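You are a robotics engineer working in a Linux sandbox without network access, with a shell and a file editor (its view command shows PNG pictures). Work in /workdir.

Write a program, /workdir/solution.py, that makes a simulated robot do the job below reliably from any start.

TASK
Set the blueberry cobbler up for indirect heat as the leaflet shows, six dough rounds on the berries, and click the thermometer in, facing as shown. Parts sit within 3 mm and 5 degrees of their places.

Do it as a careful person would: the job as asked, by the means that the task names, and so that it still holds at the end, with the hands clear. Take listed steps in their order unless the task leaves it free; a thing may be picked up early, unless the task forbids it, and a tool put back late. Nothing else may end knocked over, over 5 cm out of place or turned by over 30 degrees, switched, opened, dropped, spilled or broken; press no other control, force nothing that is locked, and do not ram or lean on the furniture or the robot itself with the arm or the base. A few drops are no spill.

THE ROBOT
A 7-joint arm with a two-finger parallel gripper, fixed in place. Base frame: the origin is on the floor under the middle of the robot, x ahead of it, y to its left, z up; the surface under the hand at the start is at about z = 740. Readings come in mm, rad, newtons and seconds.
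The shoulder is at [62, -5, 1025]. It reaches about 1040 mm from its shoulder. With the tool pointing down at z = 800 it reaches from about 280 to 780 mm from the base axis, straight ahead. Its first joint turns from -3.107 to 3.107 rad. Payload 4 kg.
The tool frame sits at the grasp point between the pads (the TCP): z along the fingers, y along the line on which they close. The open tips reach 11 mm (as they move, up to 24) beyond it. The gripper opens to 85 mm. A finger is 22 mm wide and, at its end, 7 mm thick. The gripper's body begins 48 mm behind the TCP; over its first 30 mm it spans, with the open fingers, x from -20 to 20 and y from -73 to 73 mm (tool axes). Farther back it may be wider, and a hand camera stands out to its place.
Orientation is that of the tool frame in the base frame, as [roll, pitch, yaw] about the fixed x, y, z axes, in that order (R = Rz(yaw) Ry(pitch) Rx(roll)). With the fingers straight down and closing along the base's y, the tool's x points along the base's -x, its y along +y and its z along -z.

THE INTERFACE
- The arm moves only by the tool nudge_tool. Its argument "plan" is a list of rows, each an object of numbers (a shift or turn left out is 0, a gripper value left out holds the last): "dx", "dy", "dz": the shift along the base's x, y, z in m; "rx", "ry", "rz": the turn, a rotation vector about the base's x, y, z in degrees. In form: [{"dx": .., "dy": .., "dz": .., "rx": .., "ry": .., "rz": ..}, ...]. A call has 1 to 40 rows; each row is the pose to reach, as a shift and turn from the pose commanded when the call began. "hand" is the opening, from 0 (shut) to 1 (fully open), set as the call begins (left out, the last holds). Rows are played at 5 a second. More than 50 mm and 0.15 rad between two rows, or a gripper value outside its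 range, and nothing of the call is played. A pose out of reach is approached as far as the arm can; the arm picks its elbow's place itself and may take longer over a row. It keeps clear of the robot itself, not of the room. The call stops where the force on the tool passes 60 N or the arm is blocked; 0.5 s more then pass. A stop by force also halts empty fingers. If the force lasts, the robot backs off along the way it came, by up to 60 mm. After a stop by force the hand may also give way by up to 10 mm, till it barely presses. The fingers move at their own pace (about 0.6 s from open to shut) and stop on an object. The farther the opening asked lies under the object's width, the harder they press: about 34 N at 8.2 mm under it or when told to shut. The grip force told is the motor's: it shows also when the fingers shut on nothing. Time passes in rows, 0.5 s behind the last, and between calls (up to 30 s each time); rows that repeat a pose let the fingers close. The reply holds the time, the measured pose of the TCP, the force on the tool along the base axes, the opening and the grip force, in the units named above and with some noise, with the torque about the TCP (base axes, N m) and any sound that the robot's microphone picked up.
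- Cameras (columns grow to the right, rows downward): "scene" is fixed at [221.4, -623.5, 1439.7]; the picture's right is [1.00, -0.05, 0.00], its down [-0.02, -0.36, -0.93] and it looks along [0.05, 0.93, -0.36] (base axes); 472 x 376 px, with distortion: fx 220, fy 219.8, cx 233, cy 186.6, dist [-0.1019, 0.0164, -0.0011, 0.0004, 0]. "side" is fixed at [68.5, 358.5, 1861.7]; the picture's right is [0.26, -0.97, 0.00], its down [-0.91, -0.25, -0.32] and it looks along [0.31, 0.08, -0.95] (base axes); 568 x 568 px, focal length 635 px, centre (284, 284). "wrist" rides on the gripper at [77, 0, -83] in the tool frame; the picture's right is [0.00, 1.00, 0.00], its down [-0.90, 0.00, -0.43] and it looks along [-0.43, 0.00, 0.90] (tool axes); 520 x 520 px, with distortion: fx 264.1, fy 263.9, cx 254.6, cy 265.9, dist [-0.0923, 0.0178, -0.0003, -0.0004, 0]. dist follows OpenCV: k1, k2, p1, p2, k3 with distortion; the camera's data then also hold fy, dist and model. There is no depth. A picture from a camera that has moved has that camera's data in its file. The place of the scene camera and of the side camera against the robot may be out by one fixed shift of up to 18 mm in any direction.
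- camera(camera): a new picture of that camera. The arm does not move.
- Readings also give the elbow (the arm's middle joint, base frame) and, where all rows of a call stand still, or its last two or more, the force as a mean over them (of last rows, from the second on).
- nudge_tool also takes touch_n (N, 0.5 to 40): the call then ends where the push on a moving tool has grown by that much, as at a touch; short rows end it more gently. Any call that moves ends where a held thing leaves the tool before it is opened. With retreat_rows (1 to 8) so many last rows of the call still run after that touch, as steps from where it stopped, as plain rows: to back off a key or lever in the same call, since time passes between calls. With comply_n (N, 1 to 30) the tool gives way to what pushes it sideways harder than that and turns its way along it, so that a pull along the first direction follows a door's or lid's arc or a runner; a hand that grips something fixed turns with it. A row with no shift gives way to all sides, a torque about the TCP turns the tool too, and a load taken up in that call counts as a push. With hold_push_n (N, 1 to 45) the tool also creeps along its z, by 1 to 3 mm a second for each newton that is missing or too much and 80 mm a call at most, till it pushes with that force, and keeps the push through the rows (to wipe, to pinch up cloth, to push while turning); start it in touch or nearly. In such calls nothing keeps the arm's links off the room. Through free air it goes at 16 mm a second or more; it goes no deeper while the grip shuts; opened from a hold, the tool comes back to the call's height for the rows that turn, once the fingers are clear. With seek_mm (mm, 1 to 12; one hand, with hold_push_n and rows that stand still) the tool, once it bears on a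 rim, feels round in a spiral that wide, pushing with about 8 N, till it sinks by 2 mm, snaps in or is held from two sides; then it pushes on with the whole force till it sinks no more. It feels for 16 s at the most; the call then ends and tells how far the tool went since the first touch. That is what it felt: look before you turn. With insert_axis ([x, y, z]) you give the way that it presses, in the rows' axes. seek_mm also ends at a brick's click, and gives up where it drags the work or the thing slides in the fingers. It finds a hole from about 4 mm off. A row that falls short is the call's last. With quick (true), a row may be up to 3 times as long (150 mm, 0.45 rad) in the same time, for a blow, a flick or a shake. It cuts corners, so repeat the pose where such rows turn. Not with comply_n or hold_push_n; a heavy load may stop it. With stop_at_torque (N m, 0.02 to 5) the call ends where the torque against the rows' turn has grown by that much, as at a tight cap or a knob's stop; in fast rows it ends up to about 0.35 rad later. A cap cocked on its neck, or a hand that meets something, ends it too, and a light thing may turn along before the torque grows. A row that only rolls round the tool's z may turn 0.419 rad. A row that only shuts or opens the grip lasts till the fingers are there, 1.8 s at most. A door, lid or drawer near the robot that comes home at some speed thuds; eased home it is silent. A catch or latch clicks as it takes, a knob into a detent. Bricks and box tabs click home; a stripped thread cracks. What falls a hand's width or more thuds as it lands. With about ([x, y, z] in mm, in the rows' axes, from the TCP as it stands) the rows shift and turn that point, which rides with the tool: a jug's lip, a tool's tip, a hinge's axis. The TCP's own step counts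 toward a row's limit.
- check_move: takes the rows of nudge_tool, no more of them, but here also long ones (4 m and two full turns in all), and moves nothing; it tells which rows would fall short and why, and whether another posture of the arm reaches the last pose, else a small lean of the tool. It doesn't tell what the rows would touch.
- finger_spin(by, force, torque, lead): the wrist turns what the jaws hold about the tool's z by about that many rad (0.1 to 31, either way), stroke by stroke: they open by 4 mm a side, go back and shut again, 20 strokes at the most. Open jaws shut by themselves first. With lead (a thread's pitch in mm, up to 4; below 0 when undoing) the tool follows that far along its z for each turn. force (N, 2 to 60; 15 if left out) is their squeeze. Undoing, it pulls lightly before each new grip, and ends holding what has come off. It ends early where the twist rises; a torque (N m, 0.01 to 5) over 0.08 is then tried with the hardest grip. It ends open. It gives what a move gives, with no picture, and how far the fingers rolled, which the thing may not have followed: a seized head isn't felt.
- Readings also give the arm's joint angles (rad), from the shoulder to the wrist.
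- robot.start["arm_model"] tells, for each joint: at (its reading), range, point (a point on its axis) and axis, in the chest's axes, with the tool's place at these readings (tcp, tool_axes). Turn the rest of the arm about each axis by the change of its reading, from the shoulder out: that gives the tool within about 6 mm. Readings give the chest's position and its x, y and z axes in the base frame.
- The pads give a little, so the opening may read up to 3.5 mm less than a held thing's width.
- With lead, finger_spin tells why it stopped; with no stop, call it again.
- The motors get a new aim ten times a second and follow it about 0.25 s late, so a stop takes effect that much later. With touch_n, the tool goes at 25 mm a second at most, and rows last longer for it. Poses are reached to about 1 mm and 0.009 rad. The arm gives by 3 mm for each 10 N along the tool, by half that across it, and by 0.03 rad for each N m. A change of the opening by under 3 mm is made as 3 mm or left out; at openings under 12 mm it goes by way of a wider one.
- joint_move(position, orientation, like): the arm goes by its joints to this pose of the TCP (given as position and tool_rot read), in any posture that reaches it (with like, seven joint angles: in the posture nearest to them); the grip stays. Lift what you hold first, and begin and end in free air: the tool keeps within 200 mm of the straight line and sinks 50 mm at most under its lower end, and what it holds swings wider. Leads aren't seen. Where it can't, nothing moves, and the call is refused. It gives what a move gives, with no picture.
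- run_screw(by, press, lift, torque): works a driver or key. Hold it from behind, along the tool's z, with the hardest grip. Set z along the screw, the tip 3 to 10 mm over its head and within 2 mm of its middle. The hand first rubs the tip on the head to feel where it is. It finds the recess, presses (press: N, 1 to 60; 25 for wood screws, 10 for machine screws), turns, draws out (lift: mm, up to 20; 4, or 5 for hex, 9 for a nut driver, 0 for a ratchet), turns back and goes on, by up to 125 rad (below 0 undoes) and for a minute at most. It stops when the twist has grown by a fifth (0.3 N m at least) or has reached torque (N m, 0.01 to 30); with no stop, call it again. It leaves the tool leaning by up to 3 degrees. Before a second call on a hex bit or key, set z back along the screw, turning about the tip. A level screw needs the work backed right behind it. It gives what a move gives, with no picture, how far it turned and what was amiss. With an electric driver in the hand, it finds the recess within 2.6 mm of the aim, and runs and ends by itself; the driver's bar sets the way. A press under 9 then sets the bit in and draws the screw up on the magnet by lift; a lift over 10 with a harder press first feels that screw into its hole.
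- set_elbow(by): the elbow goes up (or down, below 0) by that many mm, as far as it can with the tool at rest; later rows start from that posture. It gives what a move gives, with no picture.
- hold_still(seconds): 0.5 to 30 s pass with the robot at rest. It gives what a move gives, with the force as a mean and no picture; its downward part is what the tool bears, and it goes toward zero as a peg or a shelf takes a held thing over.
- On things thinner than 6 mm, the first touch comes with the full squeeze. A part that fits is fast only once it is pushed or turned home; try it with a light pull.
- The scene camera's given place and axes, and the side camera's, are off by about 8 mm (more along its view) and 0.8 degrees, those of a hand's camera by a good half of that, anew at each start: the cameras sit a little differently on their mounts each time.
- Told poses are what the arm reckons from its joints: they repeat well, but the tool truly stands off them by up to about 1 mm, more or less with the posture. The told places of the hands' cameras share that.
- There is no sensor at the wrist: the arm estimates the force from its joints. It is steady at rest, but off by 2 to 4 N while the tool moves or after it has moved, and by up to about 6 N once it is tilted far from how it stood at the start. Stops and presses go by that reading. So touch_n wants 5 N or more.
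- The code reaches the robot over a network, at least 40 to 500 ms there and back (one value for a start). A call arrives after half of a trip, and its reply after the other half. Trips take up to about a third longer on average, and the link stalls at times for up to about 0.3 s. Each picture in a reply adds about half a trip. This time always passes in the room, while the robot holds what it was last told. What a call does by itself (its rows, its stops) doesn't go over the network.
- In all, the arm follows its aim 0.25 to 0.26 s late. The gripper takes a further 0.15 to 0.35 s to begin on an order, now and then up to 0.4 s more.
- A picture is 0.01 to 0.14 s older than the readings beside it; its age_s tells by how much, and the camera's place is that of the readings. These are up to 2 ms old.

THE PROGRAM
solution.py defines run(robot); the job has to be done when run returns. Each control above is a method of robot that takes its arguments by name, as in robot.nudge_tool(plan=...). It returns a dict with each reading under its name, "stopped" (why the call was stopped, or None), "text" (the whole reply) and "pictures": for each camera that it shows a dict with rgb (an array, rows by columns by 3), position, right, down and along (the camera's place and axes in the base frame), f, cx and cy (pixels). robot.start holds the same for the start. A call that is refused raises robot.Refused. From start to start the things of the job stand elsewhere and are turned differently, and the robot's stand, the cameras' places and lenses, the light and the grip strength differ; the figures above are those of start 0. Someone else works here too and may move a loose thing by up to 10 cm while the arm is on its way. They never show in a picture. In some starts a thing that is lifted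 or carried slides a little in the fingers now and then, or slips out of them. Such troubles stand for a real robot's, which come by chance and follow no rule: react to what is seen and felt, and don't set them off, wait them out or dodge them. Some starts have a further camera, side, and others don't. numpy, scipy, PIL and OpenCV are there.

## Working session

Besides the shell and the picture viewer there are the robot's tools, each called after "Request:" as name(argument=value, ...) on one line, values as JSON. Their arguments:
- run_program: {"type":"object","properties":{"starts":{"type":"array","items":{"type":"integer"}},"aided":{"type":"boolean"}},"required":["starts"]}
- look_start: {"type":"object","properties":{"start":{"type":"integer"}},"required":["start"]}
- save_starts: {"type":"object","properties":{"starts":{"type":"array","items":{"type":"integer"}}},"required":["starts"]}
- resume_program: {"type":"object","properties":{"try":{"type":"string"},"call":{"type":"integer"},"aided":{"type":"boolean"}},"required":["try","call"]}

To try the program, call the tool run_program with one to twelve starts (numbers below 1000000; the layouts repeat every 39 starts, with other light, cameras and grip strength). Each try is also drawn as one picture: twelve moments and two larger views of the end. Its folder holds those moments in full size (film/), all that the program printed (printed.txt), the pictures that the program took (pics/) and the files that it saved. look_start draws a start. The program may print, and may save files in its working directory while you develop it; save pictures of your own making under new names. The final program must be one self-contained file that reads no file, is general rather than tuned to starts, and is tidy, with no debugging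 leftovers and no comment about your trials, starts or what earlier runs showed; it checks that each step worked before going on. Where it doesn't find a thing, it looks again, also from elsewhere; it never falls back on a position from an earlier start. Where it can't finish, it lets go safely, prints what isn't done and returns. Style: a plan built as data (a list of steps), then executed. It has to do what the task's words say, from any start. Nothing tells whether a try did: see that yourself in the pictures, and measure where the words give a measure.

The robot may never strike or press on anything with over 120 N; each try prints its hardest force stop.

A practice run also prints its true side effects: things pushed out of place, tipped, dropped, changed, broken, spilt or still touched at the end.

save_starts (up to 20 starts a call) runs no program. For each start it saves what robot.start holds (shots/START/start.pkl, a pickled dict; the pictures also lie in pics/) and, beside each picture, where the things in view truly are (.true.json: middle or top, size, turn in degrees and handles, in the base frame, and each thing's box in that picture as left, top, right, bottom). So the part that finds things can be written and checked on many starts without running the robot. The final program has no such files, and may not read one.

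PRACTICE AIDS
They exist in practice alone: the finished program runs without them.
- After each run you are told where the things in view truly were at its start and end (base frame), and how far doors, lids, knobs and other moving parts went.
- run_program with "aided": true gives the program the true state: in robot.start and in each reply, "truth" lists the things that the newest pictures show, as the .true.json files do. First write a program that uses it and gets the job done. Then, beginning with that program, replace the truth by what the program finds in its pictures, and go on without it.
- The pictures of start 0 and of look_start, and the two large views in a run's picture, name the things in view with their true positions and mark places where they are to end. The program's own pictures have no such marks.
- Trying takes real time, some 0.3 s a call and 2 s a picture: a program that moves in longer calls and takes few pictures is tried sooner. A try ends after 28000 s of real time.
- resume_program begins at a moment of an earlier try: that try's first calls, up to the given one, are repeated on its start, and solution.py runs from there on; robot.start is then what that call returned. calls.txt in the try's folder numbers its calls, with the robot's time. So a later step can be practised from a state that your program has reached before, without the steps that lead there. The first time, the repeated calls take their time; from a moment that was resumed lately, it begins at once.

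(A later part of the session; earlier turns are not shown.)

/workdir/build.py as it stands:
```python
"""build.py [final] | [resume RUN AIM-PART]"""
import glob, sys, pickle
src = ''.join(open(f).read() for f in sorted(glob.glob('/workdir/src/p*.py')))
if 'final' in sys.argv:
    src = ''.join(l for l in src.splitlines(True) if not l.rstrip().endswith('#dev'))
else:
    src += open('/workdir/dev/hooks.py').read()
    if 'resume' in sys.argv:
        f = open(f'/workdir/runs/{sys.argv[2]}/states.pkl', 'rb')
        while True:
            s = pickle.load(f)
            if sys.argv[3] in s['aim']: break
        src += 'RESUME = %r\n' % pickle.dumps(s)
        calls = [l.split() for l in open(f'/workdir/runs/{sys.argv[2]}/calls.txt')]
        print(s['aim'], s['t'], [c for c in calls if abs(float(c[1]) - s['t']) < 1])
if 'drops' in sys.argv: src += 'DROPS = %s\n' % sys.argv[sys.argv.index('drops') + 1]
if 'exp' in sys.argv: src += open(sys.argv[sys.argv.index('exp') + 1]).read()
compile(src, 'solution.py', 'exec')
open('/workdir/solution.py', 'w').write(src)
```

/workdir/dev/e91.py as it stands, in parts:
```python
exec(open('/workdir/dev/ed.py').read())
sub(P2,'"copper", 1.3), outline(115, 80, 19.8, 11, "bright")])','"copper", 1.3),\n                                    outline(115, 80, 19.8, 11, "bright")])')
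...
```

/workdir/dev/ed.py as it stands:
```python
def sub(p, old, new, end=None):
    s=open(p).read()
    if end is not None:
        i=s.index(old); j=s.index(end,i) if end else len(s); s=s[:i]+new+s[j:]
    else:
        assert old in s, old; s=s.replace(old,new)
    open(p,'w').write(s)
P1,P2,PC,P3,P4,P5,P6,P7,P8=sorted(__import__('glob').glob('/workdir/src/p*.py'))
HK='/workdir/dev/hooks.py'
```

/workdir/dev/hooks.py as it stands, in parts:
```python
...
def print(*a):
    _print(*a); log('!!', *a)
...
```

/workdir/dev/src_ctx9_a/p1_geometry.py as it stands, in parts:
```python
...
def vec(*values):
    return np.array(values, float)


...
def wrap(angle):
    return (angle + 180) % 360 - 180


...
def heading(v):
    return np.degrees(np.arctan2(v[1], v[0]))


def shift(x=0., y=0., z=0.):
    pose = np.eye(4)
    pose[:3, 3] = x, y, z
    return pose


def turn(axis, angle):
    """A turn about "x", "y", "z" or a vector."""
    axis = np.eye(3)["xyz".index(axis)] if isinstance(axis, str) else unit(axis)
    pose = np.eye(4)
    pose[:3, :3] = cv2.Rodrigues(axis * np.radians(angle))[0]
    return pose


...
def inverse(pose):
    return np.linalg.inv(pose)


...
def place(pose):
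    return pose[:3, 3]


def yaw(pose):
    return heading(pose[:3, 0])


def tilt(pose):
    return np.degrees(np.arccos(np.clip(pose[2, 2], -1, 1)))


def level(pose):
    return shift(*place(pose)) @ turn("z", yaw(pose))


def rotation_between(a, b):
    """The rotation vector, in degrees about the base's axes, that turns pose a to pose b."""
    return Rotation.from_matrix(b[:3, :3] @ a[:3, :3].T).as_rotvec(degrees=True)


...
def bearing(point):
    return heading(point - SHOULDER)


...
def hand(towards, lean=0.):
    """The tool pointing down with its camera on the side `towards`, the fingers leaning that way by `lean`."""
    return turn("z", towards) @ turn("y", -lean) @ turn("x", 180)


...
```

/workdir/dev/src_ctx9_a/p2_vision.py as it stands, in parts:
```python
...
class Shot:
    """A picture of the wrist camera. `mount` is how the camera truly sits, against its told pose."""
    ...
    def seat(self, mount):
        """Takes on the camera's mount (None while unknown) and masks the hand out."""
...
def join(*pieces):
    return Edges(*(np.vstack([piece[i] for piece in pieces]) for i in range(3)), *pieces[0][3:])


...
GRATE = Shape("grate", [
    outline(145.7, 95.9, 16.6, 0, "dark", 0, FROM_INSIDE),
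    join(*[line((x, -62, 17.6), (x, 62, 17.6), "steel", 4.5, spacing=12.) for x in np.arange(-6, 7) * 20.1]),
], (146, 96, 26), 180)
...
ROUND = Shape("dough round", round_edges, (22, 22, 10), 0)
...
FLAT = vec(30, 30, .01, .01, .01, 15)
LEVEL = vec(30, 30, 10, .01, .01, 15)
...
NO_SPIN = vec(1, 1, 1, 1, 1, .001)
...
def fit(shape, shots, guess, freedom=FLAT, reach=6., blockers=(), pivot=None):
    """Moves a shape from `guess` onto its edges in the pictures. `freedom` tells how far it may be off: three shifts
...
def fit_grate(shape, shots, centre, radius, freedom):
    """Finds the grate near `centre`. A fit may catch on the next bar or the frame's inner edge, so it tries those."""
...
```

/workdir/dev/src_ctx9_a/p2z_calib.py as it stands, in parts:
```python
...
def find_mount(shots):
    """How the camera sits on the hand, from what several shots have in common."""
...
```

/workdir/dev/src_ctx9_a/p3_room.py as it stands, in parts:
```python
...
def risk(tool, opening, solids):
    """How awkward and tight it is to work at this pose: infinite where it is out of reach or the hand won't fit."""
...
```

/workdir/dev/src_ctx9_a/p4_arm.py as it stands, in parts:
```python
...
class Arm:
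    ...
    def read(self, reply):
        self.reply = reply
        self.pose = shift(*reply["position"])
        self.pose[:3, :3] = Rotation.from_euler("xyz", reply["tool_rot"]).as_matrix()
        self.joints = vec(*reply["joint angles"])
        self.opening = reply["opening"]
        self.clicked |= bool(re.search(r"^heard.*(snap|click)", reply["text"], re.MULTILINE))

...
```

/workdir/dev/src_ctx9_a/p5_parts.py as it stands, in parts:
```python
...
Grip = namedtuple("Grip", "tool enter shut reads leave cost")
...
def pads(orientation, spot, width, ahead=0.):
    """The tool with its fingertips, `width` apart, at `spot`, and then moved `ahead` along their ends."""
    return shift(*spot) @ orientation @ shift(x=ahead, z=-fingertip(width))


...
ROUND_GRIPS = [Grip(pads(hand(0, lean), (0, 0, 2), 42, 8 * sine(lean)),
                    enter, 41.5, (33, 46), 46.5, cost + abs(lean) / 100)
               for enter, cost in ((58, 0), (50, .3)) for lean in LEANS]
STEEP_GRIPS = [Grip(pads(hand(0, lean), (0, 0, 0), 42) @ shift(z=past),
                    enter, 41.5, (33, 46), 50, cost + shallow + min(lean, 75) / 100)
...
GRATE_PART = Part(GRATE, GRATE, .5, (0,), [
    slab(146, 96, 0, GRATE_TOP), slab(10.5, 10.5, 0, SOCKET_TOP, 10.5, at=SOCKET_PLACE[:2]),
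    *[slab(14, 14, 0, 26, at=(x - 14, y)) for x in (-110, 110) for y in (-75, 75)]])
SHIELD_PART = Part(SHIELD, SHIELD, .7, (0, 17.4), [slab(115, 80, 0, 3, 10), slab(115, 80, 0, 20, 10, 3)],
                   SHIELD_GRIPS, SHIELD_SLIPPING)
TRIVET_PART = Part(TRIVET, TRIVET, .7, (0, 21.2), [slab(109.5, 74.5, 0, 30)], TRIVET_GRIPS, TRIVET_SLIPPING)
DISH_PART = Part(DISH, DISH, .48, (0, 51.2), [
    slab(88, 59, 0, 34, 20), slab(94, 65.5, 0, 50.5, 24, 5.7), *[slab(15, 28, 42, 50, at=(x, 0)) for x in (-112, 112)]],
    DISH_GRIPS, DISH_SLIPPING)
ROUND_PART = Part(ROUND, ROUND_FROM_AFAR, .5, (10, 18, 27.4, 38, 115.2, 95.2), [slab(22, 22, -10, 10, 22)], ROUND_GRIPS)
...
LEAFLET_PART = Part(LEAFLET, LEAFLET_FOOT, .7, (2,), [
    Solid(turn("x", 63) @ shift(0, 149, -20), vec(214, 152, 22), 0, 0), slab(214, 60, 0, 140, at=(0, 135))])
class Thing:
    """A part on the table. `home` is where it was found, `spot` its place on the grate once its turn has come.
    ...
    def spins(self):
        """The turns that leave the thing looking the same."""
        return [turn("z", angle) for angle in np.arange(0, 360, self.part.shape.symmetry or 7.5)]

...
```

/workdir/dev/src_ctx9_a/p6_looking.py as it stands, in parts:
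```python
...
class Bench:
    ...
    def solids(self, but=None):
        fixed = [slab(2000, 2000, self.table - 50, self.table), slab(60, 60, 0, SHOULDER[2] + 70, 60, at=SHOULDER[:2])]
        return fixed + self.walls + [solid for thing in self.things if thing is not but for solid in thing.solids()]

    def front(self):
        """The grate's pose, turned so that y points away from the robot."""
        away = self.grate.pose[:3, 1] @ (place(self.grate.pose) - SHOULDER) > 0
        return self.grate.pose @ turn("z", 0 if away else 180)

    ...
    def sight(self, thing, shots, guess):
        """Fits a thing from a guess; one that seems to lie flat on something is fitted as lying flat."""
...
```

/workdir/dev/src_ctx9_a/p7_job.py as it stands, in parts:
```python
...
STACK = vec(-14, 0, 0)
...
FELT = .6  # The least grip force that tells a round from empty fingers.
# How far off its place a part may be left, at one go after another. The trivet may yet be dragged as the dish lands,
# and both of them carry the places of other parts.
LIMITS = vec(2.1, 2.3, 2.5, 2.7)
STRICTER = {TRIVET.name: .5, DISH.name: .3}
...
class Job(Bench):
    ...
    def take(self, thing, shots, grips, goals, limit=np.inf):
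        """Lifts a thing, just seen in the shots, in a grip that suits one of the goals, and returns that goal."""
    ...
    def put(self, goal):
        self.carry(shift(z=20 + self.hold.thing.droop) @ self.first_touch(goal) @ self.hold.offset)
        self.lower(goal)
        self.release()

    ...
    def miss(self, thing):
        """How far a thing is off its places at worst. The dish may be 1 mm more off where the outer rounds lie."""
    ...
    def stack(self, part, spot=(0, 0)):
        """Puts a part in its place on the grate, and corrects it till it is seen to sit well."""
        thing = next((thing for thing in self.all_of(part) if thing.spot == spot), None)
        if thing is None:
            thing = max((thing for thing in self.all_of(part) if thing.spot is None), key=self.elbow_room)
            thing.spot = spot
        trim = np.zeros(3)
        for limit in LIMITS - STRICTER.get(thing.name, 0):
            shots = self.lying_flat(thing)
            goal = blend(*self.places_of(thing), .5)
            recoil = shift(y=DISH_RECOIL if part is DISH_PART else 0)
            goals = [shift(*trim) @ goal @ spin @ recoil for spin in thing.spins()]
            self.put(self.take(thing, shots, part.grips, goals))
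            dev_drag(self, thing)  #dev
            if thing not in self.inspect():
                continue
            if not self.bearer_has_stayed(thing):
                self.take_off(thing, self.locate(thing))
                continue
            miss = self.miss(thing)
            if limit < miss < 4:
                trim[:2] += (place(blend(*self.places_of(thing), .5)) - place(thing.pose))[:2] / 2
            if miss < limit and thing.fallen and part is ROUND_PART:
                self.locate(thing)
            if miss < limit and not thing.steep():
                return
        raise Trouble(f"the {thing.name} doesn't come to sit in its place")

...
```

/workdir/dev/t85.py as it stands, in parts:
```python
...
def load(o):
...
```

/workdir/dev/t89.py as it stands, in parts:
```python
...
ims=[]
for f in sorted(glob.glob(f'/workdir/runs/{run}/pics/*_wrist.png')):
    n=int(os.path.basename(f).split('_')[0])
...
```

View /workdir/dev/v2.png

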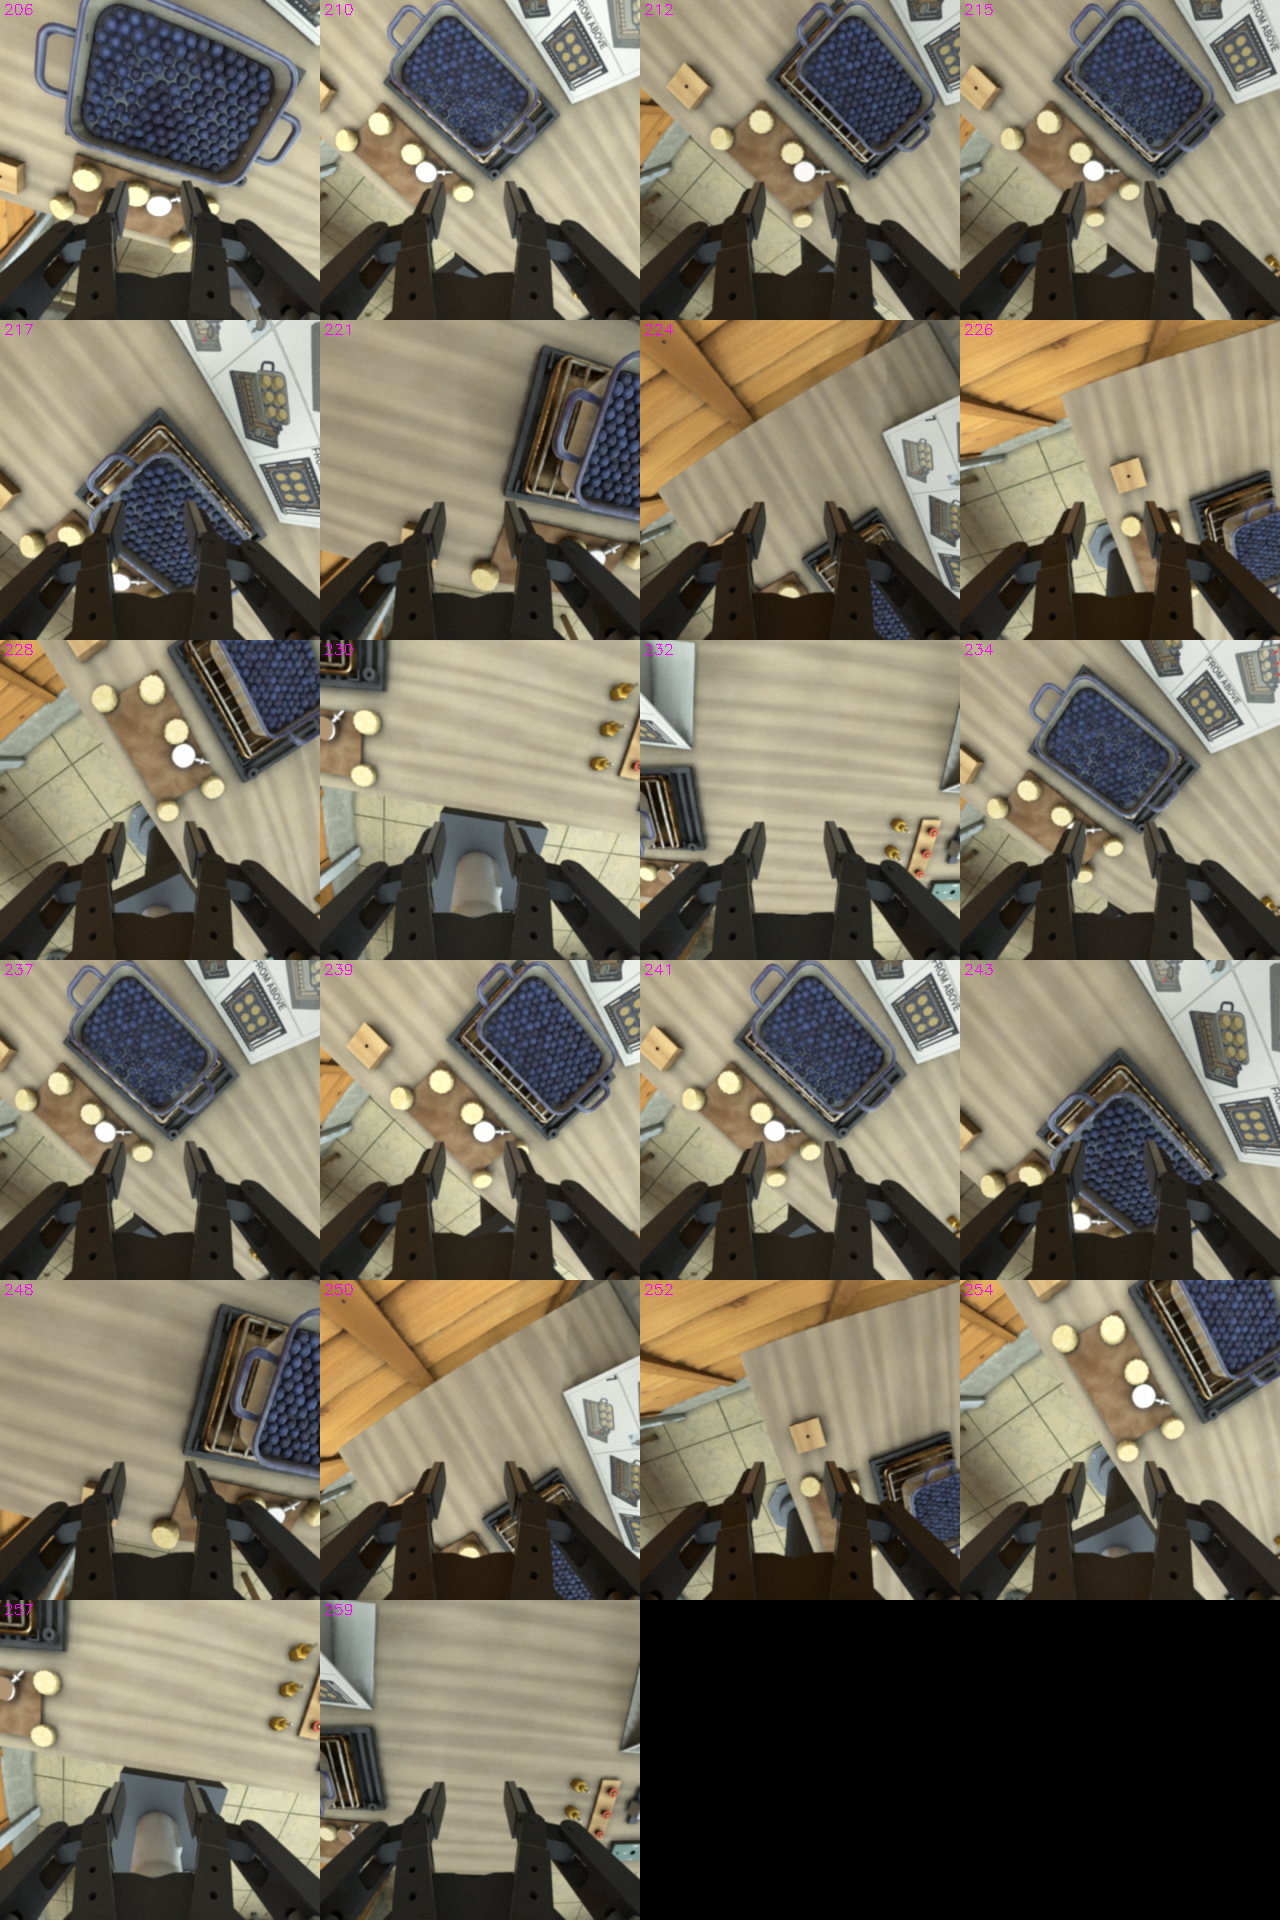

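```bash
cd /workdir; ls runs/051_start117/pics | grep png | tr '\n' ' ' | sed 's/_wrist.png//g'; echo; cat > dev/t90.py <<'E'
exec(open('/workdir/dev/lib.py').read())
import json
run=sys.argv[1]
def pic_of(f):
    j=json.load(open(f[:-4]+'.json')); j['rgb']=cv2.imread(f)[...,::-1]; return j
for f in sorted(glob.glob(f'/workdir/runs/{run}/pics/*_wrist.png')):
    n=int(os.path.basename(f).split('_')[0])
    s=Shot(pic_of(f),85,None); print(n,place(s.tool).round(0).astype(int),round(180-tilt(s.tool)),round(heading(s.tool[:3,1])),end=' | ')
E
python3 dev/t90.py 051_start117
```

```text
000_scene.png 000_side.png 000 002 005 007 010 012 015 017 020 022 025 029 031 036 040 049 051 056 058 063 068 076 078 081 083 085 090 093 101 104 106 108 111 115 118 126 128 131 133 135 140 144 152 155 157 159 164 168 176 178 180 183 185 189 192 200 202 204 208 210 214 218 225 228 230 232 234 238 242 249 251 254 256 258 262 265 273 275 277 279 281 286 290 296 299 301 303 306 308 312 317 321 323 325 328 330 333 335 346 350 352 354 356 358 361 363 375 379 381 383 389 391 396 399 403 409 412 414 417 419 429 433 436 438 441 443 453 458 460 462 464 466 468 470 472 474 476 478 480 482 484 486 489 491 
0 [ -24  459 1050] 0 90 | 2 [ 174  430 1133] 25 -15 | 5 [486 531 985] 10 -108 | 7 [396 521 939] 35 -93 | 10 [502 467 985] 10 -43 | 12 [517 509 992] 11 37 | 15 [562 452 985] 10 17 | 17 [ 473  186 1064] 10 -65 | 20 [ 360  463 1063] 10 -33 | 22 [ 384  678 1044] 22 -26 | 25 [468 720 887] 28 -29 | 29 [406 809 820] 45 -4 | 31 [406 810 791] 45 -4 | 36 [406 809 830] 45 -4 | 40 [535 635 828] 45 -91 | 49 [484 523 963] 10 -91 | 51 [577 129 925] 10 -76 | 56 [635 145 832] 12 -156 | 58 [635 145 805] 12 -156 | 63 [635 146 843] 12 -156 | 68 [541 522 844] 12 -91 | 76 [483 523 962] 10 -91 | 78 [484 523 942] 10 -91 |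 81 [509 478 942] 10 -43 | 83 [539 521 853] 12 -91 | 85 [539 521 826] 12 -91 | 90 [539 521 864] 12 -91 | 93 [539 523 846] 12 -91 | 101 [483 522 963] 10 -91 | 104 [483 523 942] 10 -91 | 106 [500 478 950] 10 -43 | 108 [542 521 853] 12 -91 | 111 [541 521 826] 12 -91 | 115 [541 521 864] 12 -91 | 118 [540 522 847] 12 -91 | 126 [483 523 962] 10 -91 | 128 [484 523 942] 10 -91 | 131 [547 433 953] 10 -43 | 133 [460 515 953] 10 -43 | 135 [543 519 861] 6 -91 | 140 [543 519 871] 6 -91 | 144 [635 145 822] 0 -156 | 152 [483 523 962] 10 -91 | 155 [577 130 925] 10 -76 | 157 [633 148 832] 12 -156 | 159 [634 148 804] 12 -156 | 164 [634 148 844] 12 -156 | 168 [543 521 844] 12 -91 | 176 [483 522 962] 10 -91 | 178 [484 524 942] 10 -91 | 180 [506 476 947] 10 -43 | 183 [542 521 853] 12 -91 | 185 [541 520 826] 12 -91 | 189 [542 521 864] 12 -91 | 192 [539 522 843] 12 -91 | 200 [483 523 962] 10 -91 | 202 [484 523 942] 10 -91 | 204 [316 151 946] 10 -59 | 208 [442 199 844] 13 -167 | 210 [437 197 817] 13 -168 | 214 [432 196 857] 13 -167 | 218 [479 522 887] 13 -1 | 225 [483 523 963] 10 -91 | 228 [358 525 920] 30 -91 | 230 [503 474 997] 10 -43 | 232 [467 521 896] 13 -1 | 234 [474 521 869] 13 -1 | 238 [479 521 907] 13 -1 | 242 [480 524 887] 13 -1 | 249 [483 523 962] 10 -91 | 251 [358 525 920] 30 -91 | 254 [503 479 998] 10 -43 | 256 [468 525 895] 13 -1 | 258 [475 524 869] 13 -1 | 262 [480 525 908] 13 -1 | 265 [480 524 888] 13 -1 | 273 [483 523 962] 10 -91 | 275 [359 525 920] 30 -91 | 277 [503 475 997] 10 -43 | 279 [468 523 895] 13 -1 | 281 [474 523 869] 13 -1 | 286 [478 523 907] 13 -1 | 290 [480 526 887] 13 -1 | 296 [483 523 963] 10 -91 | 299 [358 526 920] 30 -91 | 301 [322 527 862] 10 -20 | 303 [209 570 862] 10 -21 | 306 [286 603 832] 12 -22 | 308 [286 602 796] 12 -22 | 312 [286 602 791] 12 -23 | 317 [514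 523 879] 12 -83 | 321 [522 436 960] 10 -41 | 323 [431 516 960] 10 -41 | 325 [477 476 985] 10 -41 | 328 [316 530 854] 10 -20 | 330 [205 570 854] 10 -20 | 333 [286 603 832] 12 -23 | 335 [285 603 796] 12 -22 | 346 [514 522 858] 12 -84 | 350 [483 522 962] 10 -91 | 352 [521 436 939] 10 -41 | 354 [431 516 940] 10 -41 | 356 [411 537 858] 10 -27 | 358 [305 593 858] 10 -28 | 361 [383 613 828] 16 -32 | 363 [383 615 792] 15 -32 | 375 [515 576 858] 12 -46 | 379 [483 523 963] 10 -91 | 381 [528 494 940] 10 -38 | 383 [435 569 940] 10 -38 | 389 [525 570 906] 45 30 | 391 [526 569 871] 45 30 | 396 [525 569 896] 45 30 | 399 [522 567 876] 45 29 | 403 [523 568 856] 45 29 | 409 [482 523 963] 10 -91 | 412 [390 330 862] 10 -38 | 414 [296 403 863] 10 -37 | 417 [380 414 831] 0 -37 | 419 [380 415 796] 0 -38 | 429 [516 468 857] 0 -46 | 433 [483 523 963] 10 -91 | 436 [516 383 940] 10 -44 | 438 [430 466 939] 10 -44 | 441 [516 468 909] 0 44 | 443 [516 468 872] 0 44 | 453 [515 466 858] 1 -1 | 458 [483 523 963] 10 -91 | 460 [514 379 940] 10 -44 | 462 [428 463 940] 10 -44 | 464 [514 380 940] 10 -44 | 466 [428 463 940] 10 -44 | 468 [515 380 940] 10 -45 | 470 [428 463 939] 10 -44 | 472 [514 379 940] 10 -44 | 474 [429 463 940] 10 -45 | 476 [513 379 940] 10 -44 | 478 [428 463 940] 10 -44 | 480 [515 379 941] 10 -44 | 482 [428 463 941] 10 -44 | 484 [514 379 940] 10 -44 | 486 [428 464 940] 10 -44 | 489 [514 379 940] 10 -44 | 491 [428 463 940] 10 -44 | 
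```

```bash
cd /workdir; cat src/p2z_calib.py; grep "sits\|beneath\|^grate\|lowered\|down" runs/052_start117/log.txt | cut -c1-150; cat > dev/t91.py <<'E'
import pickle,glob,sys,os,json
log=lambda *a:None
exec(''.join(open(f).read() for f in sorted(glob.glob('/workdir/src/p[1-7]*.py'))))
dev_seek=dev_truth=dev_inspect=lambda *a:None
np.set_printoptions(precision=2,suppress=True,linewidth=200)
run='051_start117'
def pic_of(n):
    f=f'/workdir/runs/{run}/pics/{n:03d}_wrist.png'; j=json.load(open(f[:-4]+'.json')); j['rgb']=cv2.imread(f)[...,::-1]; return j
S=[Shot(pic_of(n),85.2,None) for n in (2,5,7,10,12,15,17,20,22)]
mount=find_mount(S)
f=open('/workdir/runs/052_start117/shots.pkl','rb')
for _ in range(15): d=pickle.load(f)
for m in (mount,d['mount']): print(place(m),rotation_between(np.eye(4),m))
for s in S: s.seat(mount)
g=fit_grate(GRATE,S[1:6],vec(545,508,740),60,LEVEL); print(place(g.pose),yaw(g.pose),g.support)
G=level(g.pose); G=G if abs(wrap(yaw(G)+91))<90 else G@turn('z',180)
class B(Bench):
    def __init__(s): s.table=G[2,3]
b=B()
for n in (49,76,101,126,152,176,200):
    s=Shot(pic_of(n),55,mount); gr=fit(GRATE._replace(edges=GRATE.edges[:1]),[s],G,FLAT,5.)
    part=SHIELD_PART if n in (49,152) else TRIVET_PART
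    t=b.sight(Thing(part),[s],G@shift(-14,0,part.levels[-1]))
    print(n,part.shape.name,round(gr.support,2),place(gr.pose),round(t.support,2),place(inverse(gr.pose)@t.pose)+(14,0,0),round(wrap(yaw(t.pose)-yaw(gr.pose)),2),round(tilt(t.pose),1))
for n in (225,249,273,296,350,379,409,433,458):
    s=Shot(pic_of(n),46,mount); gr=fit(GRATE._replace(edges=GRATE.edges[:1]),[s],G,FLAT,5.,[(G@shift(-14,0,51.2),(92,64,50))])
    t=b.sight(Thing(DISH_PART),[s],G@shift(-14,0,51.2))
    print(n,'dish',round(gr.support,2),place(gr.pose),round(t.support,2),place(inverse(gr.pose)@t.pose)+(14,0,0),round(wrap(yaw(t.pose)-yaw(gr.pose)),2),round(tilt(t.pose),1))
    for x in (0,-56,56):
        r=fit(ROUND,[s],G@shift(-14+x,-28,95.2),FLAT*NO_SPIN)
        if r.support>.5: print('     round',x,round(r.support,2),'by grate',place(inverse(gr.pose)@r.pose)[:2]-(x-14,-28),'by dish',place(inverse(t.pose)@r.pose)[:2]-(x,-28),place(r.pose))
E
python3 dev/t91.py
```

```text
# ---------------------------------------------------------------------------------------------------- camera mount

def common_features(shots):
    """Features seen in two shots: the numbers of the shots and the lines of sight in each."""
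    sift, matcher = cv2.SIFT_create(900, contrastThreshold=.02, enable_precise_upscale=True), cv2.BFMatcher()
    features, pairs = {}, []
    for i, shot in enumerate(shots):
        keys, looks = sift.detectAndCompute(shot.rgb.mean(-1).astype(np.uint8), shot.free)
        if len(keys) < 10:
            continue
        rays = shot.rays(np.array([key.pt for key in keys]))
        for j, (other_rays, other_looks) in features.items():
            pairs += [(i, j, rays[m.queryIdx], other_rays[m.trainIdx])
                      for m, second in matcher.knnMatch(looks, other_looks, 2) if m.distance < .7 * second.distance]
        features[i] = rays, looks
    return [np.array(column) for column in zip(*pairs)]


def find_mount(shots):
    """How the camera sits on the hand, from what several shots have in common."""
    first, second, rays_a, rays_b = common_features(shots)
    told = np.array([shot.told for shot in shots])

    def crossings(poses, use):
        """By how many pixels each pair of lines of sight misses, how far off the nearer end is, and at what angle."""
        i, j = first[use], second[use]
        a, b = (np.einsum("nij,nj->ni", poses[k, :3, :3], rays[use]) for k, rays in ((i, rays_a), (j, rays_b)))
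        base, normal = poses[j, :3, 3] - poses[i, :3, 3], np.cross(a, b)
        spread = np.linalg.norm(normal, axis=1) + 1e-9
        far_a, far_b = ((np.cross(base, ray) * normal).sum(1) / spread ** 2 for ray in (b, a))
        pixels = (base * normal).sum(1) / spread / (np.hypot(far_a, far_b) + 1e-9) * shots[0].focal[0]
        return pixels, np.minimum(far_a, far_b), spread

    miss, far, spread = crossings(told, slice(None))
    use = np.flatnonzero((abs(miss) < 20) & (far > 100) & (far < 900) & (spread > .1))
    step = np.zeros(6)
    for scale in (5, 2, 1):
        step = least_squares(lambda s: crossings(told @ twist(s), use)[0], step, loss="cauchy", f_scale=scale).x
    use = use[abs(crossings(told @ twist(step), use)[0]) < 1.2]
    use = use[::len(use) // 2500 + 1]

    def errors(x):
        """Each told pose may itself be slightly off: x holds the mount and then six values a shot."""
        slips = np.array([twist(slip * vec(.5, .5, .5, .05, .05, .05)) for slip in x[6:].reshape(-1, 6)])
        return np.r_[np.tanh(2 * crossings(told @ slips @ twist(x[:6]), use)[0]), x[6:], x[:6] / vec(8, 8, 8, 1, 1, 1)]
    return twist(least_squares(errors, np.r_[step, np.zeros(6 * len(shots))], max_nfev=15).x[:6])
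grate [544.6 507.8 739.7] 88.91 0.92 (0.31 0.82) 9
  lowered [ 0.9 -0.   0.1] [ 0.3 -0.1 -0.4] 3.30 2.90 36.10
  #15 sits heat shield (0 0) 0.97 miss 0.68 [ 0.4 -0.6] err [-1.  -1.   0.1] yaw 0.3 truetilt 0
  lowered [ 0.2 -0.1  0. ] [-0.2  1.  -0.5] 1.20 48.00 40.60
  #21 sits trivet (0 0) 0.87 miss 1.16 [-0.9 -0.1] err [-0.9 -0.3 -0.1] yaw -0.1 truetilt 0
  #22 beneath heat shield 0.82 [-0.7  0.1] miss 0.18 err [-0.8 -0.3  0.1] yaw 0.2 truetilt 0 before err [-1.  -1.   0.1] yaw 0.3 truetilt 0
  lowered [-0.1 -0.6 -0.2] [ 0.8 -0.1 -0.4] -1.80 3.50 37.40
  #28 sits dish (0 0) 0.76 miss 1.39 [0.7 0.5] err [-0.5  0.4 -0.1] yaw -0.4 truetilt 0
  #29 beneath trivet 0.96 [-0.  -0.3] miss 1.35 err [-1.2 -0.3 -0.1] yaw -0.1 truetilt 0 before err [-0.9 -0.3 -0.1] yaw -0.1 truetilt 0
  lowered [0. 0. 0.] [-0.8 -0.3 -0.5] 2.10 41.90 1.60
  #34 down 0.70 0.45
  #35 sits dough round (0 -28) 0.95 miss 1.48 [-0.3 -0.2] err [-1.7 -0.  -0.1] yaw 0.0 truetilt 0
  lowered [0. 0. 0.] [ 0.1  0.  -0.2] 1.30 41.60 1.00
  #40 down 0.63 -2.75
  lowered [0. 0. 0.] [ 0.3  0.4 -0.8] 1.30 41.90 0.60
  #41 down 0.63 0.20
  #42 sits dough round (-56 -28) 0.92 miss 1.11 [-0.8 -0.8] err [-0.9 -0.2 -0.1] yaw 0.0 truetilt 0
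  lowered [0. 0. 0.] [ 0.4  0.3 -0.2] 2.30 41.90 1.10
  #47 down 0.51 -0.24
  #48 sits dough round (56 -28) 0.89 miss 0.91 [ 0.7 -0.2] err [-1.2  0.3 -0.1] yaw 0.0 truetilt 0
  lowered [0. 0. 0.] [-0.4  0.2 -0.6] -0.20 41.90 1.20
  #53 down 0.38 0.06
  #54 sits dough round (0 -28) 0.92 miss 0.86 [-0.4 -0.1] err [-1.6  0.2 -0.1] yaw 0.0 truetilt 0
  #54 sits dough round (0 28) 0.88 miss 0.65 [-0.4 -0.2] err [-0.6  0.1 -0.1] yaw 0.0 truetilt 0
  lowered [0. 0. 0.] [-0.6  0.8 -0.3] 0.20 40.80 2.40
  #59 down 0.67 -0.26
  #60 sits dough round (-56 28) 0.90 miss 0.64 [-0.3  0.4] err [-0.7 -0.2 -0.1] yaw 0.0 truetilt 0
  lowered [0. 0. 0.] [ 0.3 -0.1 -0.3] 1.40 41.90 1.70
  #65 down 0.50 0.57
  #66 sits dough round (56 28) 0.89 miss 1.89 [-0.5 -0.3] err [-0.8  0.4 -0.1] yaw 0.0 truetilt 0
  #66 sits dough round (0 28) 0.97 miss 1.45 [-0.6 -0.3] err [-1.   0.5 -0.1] yaw 0.0 truetilt 0
  #67 sits dough round (56 28) 0.86 miss 1.17 [-0.3 -0.3] err [-0.8  0.2 -0.1] yaw 0.0 truetilt 0
  #67 sits dough round (0 28) 0.98 miss 0.75 [-0.4 -0.2] err [-0.8  0.2 -0.1] yaw 0.0 truetilt 0
  #75 sits dish (0 0) 0.74 miss 0.83 [ 0.1 -0.3] err [-0.6  0.2  1.5] yaw -0.3 truetilt 0
[ 1.23  3.63 -2.5 ] [-0.09 -0.17 -0.11]
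[ 1.14  3.4  -2.5 ] [-0.13 -0.16 -0.15]
[544.71 507.76 739.59] 88.87965780857186 0.9157064169787498
49 heat shield 0.99 [544.58 507.88 739.59] 0.97 [-0.12  0.65 17.4 ] 0.19 0.0
76 trivet 0.98 [544.75 507.81 739.59] 0.87 [-0.77  5.76 17.9 ] 0.18 0.6
101 trivet 0.98 [544.63 507.63 739.59] 0.86 [ 0.92  1.23 21.2 ] 0.16 0.0
126 trivet 0.94 [544.69 507.62 739.59] 0.85 [ 2.45  4.04 28.54] 0.18 6.3
152 heat shield 0.98 [544.86 507.6  739.59] 0.97 [-0.27  1.15 17.4 ] -0.07 0.0
176 trivet 0.98 [544.54 507.86 739.59] 0.88 [ 0.86  1.86 21.2 ] 0.08 0.0
200 trivet 0.98 [544.75 507.87 739.59] 0.87 [-0.51  0.14 21.2 ] 0.43 0.0
225 dish 0.92 [544.68 507.83 739.59] 0.82 [ 2.81 -0.21 51.2 ] -0.03 0.0
249 dish 0.82 [544.57 507.8  739.59] 0.85 [-2.4   0.94 51.2 ] 0.36 0.0
273 dish 0.91 [544.69 507.85 739.59] 0.79 [ 1.61 -0.1  51.2 ] -0.09 0.0
296 dish 0.89 [544.55 507.85 739.59] 0.81 [-1.57  0.15 51.2 ] 0.37 0.0
350 dish 0.86 [544.89 507.63 739.59] 0.82 [-0.87 -0.13 52.91] 0.19 0.8
     round 0 0.93 by grate [-0.13 -0.28] by dish [ 1.23 -0.12] [516.88 522.29 834.79]
379 dish 0.87 [544.6  507.94 739.59] 0.8 [-0.78 -0.47 53.04] 0.03 1.0
     round 0 0.92 by grate [-0.05 -0.27] by dish [ 1.42 -0.01] [516.58 522.5  834.79]
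     round -56 0.99 by grate [-1.51  1.63] by dish [-0.03  1.92] [519.52 579.91 834.79]
409 dish 0.88 [544.53 508.29 739.59] 0.8 [-1.6   0.33 51.2 ] 0.41 0.0
     round 0 0.98 by grate [-0.07 -0.29] by dish [ 1.33 -0.63] [516.52 522.9  834.79]
     round -56 0.96 by grate [-0.45 -1.73] by dish [ 0.94 -1.67] [516.15 579.3  834.79]
433 dish 0.88 [544.39 507.8  739.59] 0.86 [-1.04 -0.05 52.28] 0.36 0.7
     round 0 0.92 by grate [-0.19 -0.17] by dish [ 1.17 -0.32] [516.5  522.54 834.79]
     round -56 0.94 by grate [-0.59 -1.94] by dish [ 0.76 -1.74] [515.82 578.96 834.79]
     round 56 0.9 by grate [-2.17  0.42] by dish [-0.82 -0.07] [516.04 468.52 834.79]
458 dish 0.9 [544.76 507.91 739.59] 0.8 [-1.04 -0.03 52.5 ] 0.16 1.0
     round 0 0.92 by grate [-0.09 -0.2 ] by dish [ 1.59 -0.12] [516.83 522.54 834.79]
     round -56 0.94 by grate [-0.57 -1.96] by dish [ 1.12 -1.72] [516.15 579.04 834.79]
     round 56 0.89 by grate [ 1.23 -1.31] by dish [ 2.9  -1.39] [514.62 465.25 834.79]
```

```bash
cd /workdir; grep -l "round isn't to be found" runs/*/printed.txt; echo; for f in runs/0[345]*/log.txt; do grep -A0 -H "DROP dough\|left the tool" $f | wc -l; done | paste -sd' '; sed -n 60,162p src/p1_geometry.py
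```

```text
runs/019_start3/printed.txt
runs/031_start13/printed.txt
runs/031_start9/printed.txt
runs/033_start7/printed.txt
runs/038_start27/printed.txt
runs/039_start23/printed.txt
runs/040_start32/printed.txt
runs/051_start109/printed.txt

0 0 5 0 2 0 0 0 4 16 3 5 11 3 7 11 9 3 0 0 7 3 7 0 5 8 5 5 0 1 3 1 9 1 7 7 15 35 23 7 33 25 1 23 33 0 5 7 9 10 7 9 3 11 3 8 5 5 7 14 3 1 9 1 1 9 5 0 9 5 3 9 7 9 11 11 7 0 6 5 7 7 5 5 3 1 1 7 3 7 5 1 9 0 3 5 7 4 1 0 9 5 9 7 11 21 6
    """The pose made of a shift (three values) and a rotation vector in degrees (three more)."""
    pose = shift(*step[:3])
    pose[:3, :3] = cv2.Rodrigues(np.radians(step[3:]))[0]
    return pose


def about(point, pose):
    """The motion `pose`, carried out about `point`."""
    return shift(*point) @ pose @ shift(*-point)


def inverse(pose):
    return np.linalg.inv(pose)


def apply(pose, points):
    return np.asarray(points, float) @ pose[:3, :3].T + pose[:3, 3]


def place(pose):
    return pose[:3, 3]


def yaw(pose):
    return heading(pose[:3, 0])


def tilt(pose):
    return np.degrees(np.arccos(np.clip(pose[2, 2], -1, 1)))


def level(pose):
    return shift(*place(pose)) @ turn("z", yaw(pose))


def rotation_between(a, b):
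    """The rotation vector, in degrees about the base's axes, that turns pose a to pose b."""
    return Rotation.from_matrix(b[:3, :3] @ a[:3, :3].T).as_rotvec(degrees=True)


def gap(a, b):
    """Distance and angle between two poses."""
    return np.linalg.norm(place(a) - place(b)), np.linalg.norm(rotation_between(a, b))


def blend(a, b, share):
    pose = twist(np.r_[0, 0, 0, rotation_between(a, b) * share]) @ a
    pose[:3, 3] = place(a) + (place(b) - place(a)) * share
    return pose


# ---------------------------------------------------------------------------------------------------- the robot

SHOULDER = vec(60, 0, 1024.8)
UPPER_ARM, FOREARM, WRIST_TO_TCP = 420.8, 314.3, 309.5
FULL_OPENING = 85.
CAMERA_TILT = 25.5
CAMERA = shift(77, 0, -83) @ turn("y", -CAMERA_TILT) @ turn("z", 90)


def bearing(point):
    return heading(point - SHOULDER)


def joints_for(tool):
    """The joint angles for a tool pose, with the elbow straight up."""
    w = place(tool) - WRIST_TO_TCP * tool[:3, 2] - SHOULDER
    q1 = np.arctan2(w[1], w[0])
    q4 = np.arccos(np.clip((w @ w - UPPER_ARM ** 2 - FOREARM ** 2) / (2 * UPPER_ARM * FOREARM), -1, 1))
    q2 = np.arctan2(np.hypot(w[0], w[1]), w[2]) - np.arctan2(FOREARM * np.sin(q4), UPPER_ARM + FOREARM * np.cos(q4))
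    m = (turn("z", np.degrees(q1)) @ turn("y", np.degrees(q2 + q4))).T @ tool @ turn("z", 180)
    return vec(q1, q2, 0, q4, -np.arctan2(m[1, 2], m[0, 2]), np.arccos(np.clip(m[2, 2], -1, 1)),
               -np.arctan2(m[2, 1], -m[2, 0]))


def tool_at(joints):
    q = np.degrees(joints)
    return (shift(*SHOULDER) @ turn("z", q[0]) @ turn("y", q[1]) @ shift(z=UPPER_ARM) @ turn("z", -q[2])
            @ turn("y", q[3]) @ shift(z=FOREARM) @ turn("z", -q[4]) @ turn("y", q[5]) @ turn("z", 180 - q[6])
            @ shift(z=WRIST_TO_TCP))


def ease(tool):
    """How far, in rad, the arm stays from the ends of its comfortable range at this pose. Below 0: out of reach."""
    q = joints_for(tool)
    return min(q[3] - .4, 2.45 - q[3], 2.0 - abs(q[4]), q[5] - .2, 1.98 - q[5], 2.8 - abs(q[6]))


def hand(towards, lean=0.):
    """The tool pointing down with its camera on the side `towards`, the fingers leaning that way by `lean`."""
    return turn("z", towards) @ turn("y", -lean) @ turn("x", 180)


def fingertip(opening):
    """How far the fingertips reach beyond the TCP."""
    return 10.3 + 57.15 * (np.sqrt(1 - ((opening / 2 - 5) / 57.15) ** 2) - .755)


def finger_sections(opening):
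    """Cross-sections of a finger and its linkage: z, half the width in x, inner y and outer y."""
    y, z = opening / 2, fingertip(opening)
    return np.array([(z, 11, y, y + 7), (z - 3.6, 11, y, y + 7), (z - 10, 11, y, y + 13.5), (z - 32, 11, y, y + 14),
                     (z - 38, 14, y, y + 17), (z - 56, 14, y - 4, y + 31), (-62, 20, 0, y / 2 + 52), (-78, 20, 0, 45)])
```

```bash
cd /workdir; cat > dev/job.py <<'E'
import pickle,glob,sys,os,json,time
log=lambda *a:None
exec(''.join(open(f).read() for f in sorted(glob.glob('/workdir/src/p[1-7]*.py'))))
dev_seek=dev_truth=dev_inspect=lambda *a:None
np.set_printoptions(precision=2,suppress=True,linewidth=200)
class FakeArm: pass
def stacked_job(x,y,a,rounds=6):
    j=Job.__new__(Job); j.table=740.; j.walls=[]; j.hold=None
    j.grate=Thing(GRATE_PART,shift(x,y,740)@turn('z',a)); j.things=[j.grate]
    for part,spot in [(SHIELD_PART,(0,0)),(TRIVET_PART,(0,0)),(DISH_PART,(0,0))]+[(ROUND_PART,(u,v)) for v in (-28,28) for u in (0,-56,56)][:rounds]:
        t=Thing(part,j.grate.pose@shift(*STACK+(*spot,part.levels[-1]))); t.spot=spot; t.home=t.pose; j.things.append(t)
    j.things.append(Thing(LEAFLET_PART,j.front()@shift(0,150,2)))
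    j.arm=FakeArm(); j.arm.pose=shift(x,y,960)@hand(bearing(vec(x,y,0)),10); j.arm.opening=50
    return j
E
cat > dev/t92.py <<'E'
exec(open('/workdir/dev/job.py').read())
EXTRA=[Grip(pads(hand(0,lean),(0,0,z),42,ahead),49,41.5,(33,46),46.5,1.) for lean,z,ahead in eval(sys.argv[1])]
for G in ((545,508,-91),(447,-442,-177)):
  for spot in ((56,-28),(-56,28),(0,28)):
    j=stacked_job(*G); t=[t for t in j.things if t.spot==spot and t.small][0]; P=t.pose; solids=j.solids(t)
    print(G,spot)
    rows=[]
    for dy in (-6,-4,-2,0,2,4,6):
        row=''
        for dx in (-6,-4,-2,0,2,4,6):
            t.pose=P@shift(dx,dy); starts=[t.pose@s for s in t.spins()]
            ok=lambda grips:any(risk(s@g.tool,g.enter,solids)<np.inf for g in grips for s in starts)
            row+='#' if ok(ROUND_GRIPS) else '+' if ok(EXTRA) else '.'
        rows.append(row)
    print('  '.join(rows))
E
time python3 dev/t92.py "[(0,2,5),(0,2,-5),(0,2,0)]"
```

```text
(545, 508, -91) (56, -28)
####+..  ####++.  ####+++  ######+  #######  #######  #######
(545, 508, -91) (-56, 28)
#####..  ######.  #######  #######  #######  #######  #######
(545, 508, -91) (0, 28)
#######  #######  #######  #######  #######  #######  #######
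(447, -442, -177) (56, -28)
####+..  #######  #######  #######  #######  #######  #######
(447, -442, -177) (-56, 28)
#######  #######  #######  #######  #######  #######  #######
(447, -442, -177) (0, 28)
#######  #######  #######  #######  #######  #######  #######
real	0m27.013s
user	0m27.056s
sys	0m0.060s
```

```bash
cd /workdir; sed -i 's/,49,41.5/,50,41.5/; s/for spot in ((56,-28),(-56,28),(0,28))/for spot in ((56,-28),(-56,28),(56,28),(-56,-28))/' dev/t92.py; python3 dev/t92.py "[(0,2,5),(0,2,-5)]" & python3 dev/t92.py "[(0,2,6),(0,2,-6),(24,2,8),(-12,2,-6),(-24,2,-3),(-35,2,-4.5),(55,2,6.5)]" > dev/o2.txt; wait; cat dev/o2.txt
```

```text
(545, 508, -91) (56, -28)
####+..  ####++.  ####+++  ######+  #######  #######  #######
(545, 508, -91) (-56, 28)
#####..  ######.  #######  #######  #######  #######  #######
(545, 508, -91) (56, 28)
#######  #######  #######  #######  #######  #######  #######
(545, 508, -91) (-56, -28)
#######  #######  #######  #######  #######  #######  #######
(447, -442, -177) (56, -28)
####+..  #######  #######  #######  #######  #######  #######
(447, -442, -177) (-56, 28)
#######  #######  #######  #######  #######  #######  #######
(447, -442, -177) (56, 28)
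#######  #######  #######  #######  #######  #######  #######
(447, -442, -177) (-56, -28)
#######  #######  #######  #######  #######  #######  #######
(545, 508, -91) (56, -28)
####++.  ####+++  ####+++  ######+  #######  #######  #######
(545, 508, -91) (-56, 28)
#####++  ######+  #######  #######  #######  #######  #######
(545, 508, -91) (56, 28)
#######  #######  #######  #######  #######  #######  #######
(545, 508, -91) (-56, -28)
#######  #######  #######  #######  #######  #######  #######
(447, -442, -177) (56, -28)
####+++  #######  #######  #######  #######  #######  #######
(447, -442, -177) (-56, 28)
#######  #######  #######  #######  #######  #######  #######
(447, -442, -177) (56, 28)
#######  #######  #######  #######  #######  #######  #######
(447, -442, -177) (-56, -28)
#######  #######  #######  #######  #######  #######  #######
```

```bash
cd /workdir; cat > dev/e92.py <<'E'
exec(open('/workdir/dev/ed.py').read())
sub(P5,'''STEEP_GRIPS = [''','''ROUND_GRIPS += [Grip(pads(hand(0, lean), (0, 0, 2), 42, ahead), 50, 41.5, (33, 46), 46.5, 1.)  # For tight corners.
                for lean, ahead in ((0, 6), (0, -6), (-24, -3), (55, 6.5))]
STEEP_GRIPS = [''')
sub(P7,'''            self.put(self.take(thing, shots, part.grips, goals))
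            dev_drag''','''            try:
                self.put(self.take(thing, shots, part.grips, goals))
            except NoGrip:
                if self.miss(thing) > TOLERANCE + DOUBT:
                    raise
                print(f"A {thing.name} stays about {self.miss(thing):.1f} mm off its place: no grip fits there.")
                return
            dev_drag''')
sub(P7,'''# How far off its place a part may be left''','''TOLERANCE, DOUBT = 3., .6  # How far off its place a part may be, and by how much that may be mismeasured.
# How far off its place a part may be left''')
sub(P7,'LIMITS = vec(2.1, 2.3, 2.5, 2.7)','LIMITS = TOLERANCE - vec(.9, .7, .5, .3)')
E
python3 dev/e92.py; python3 build.py final; python3 dev/lint.py; python3 build.py
```

```text
(no output)
```

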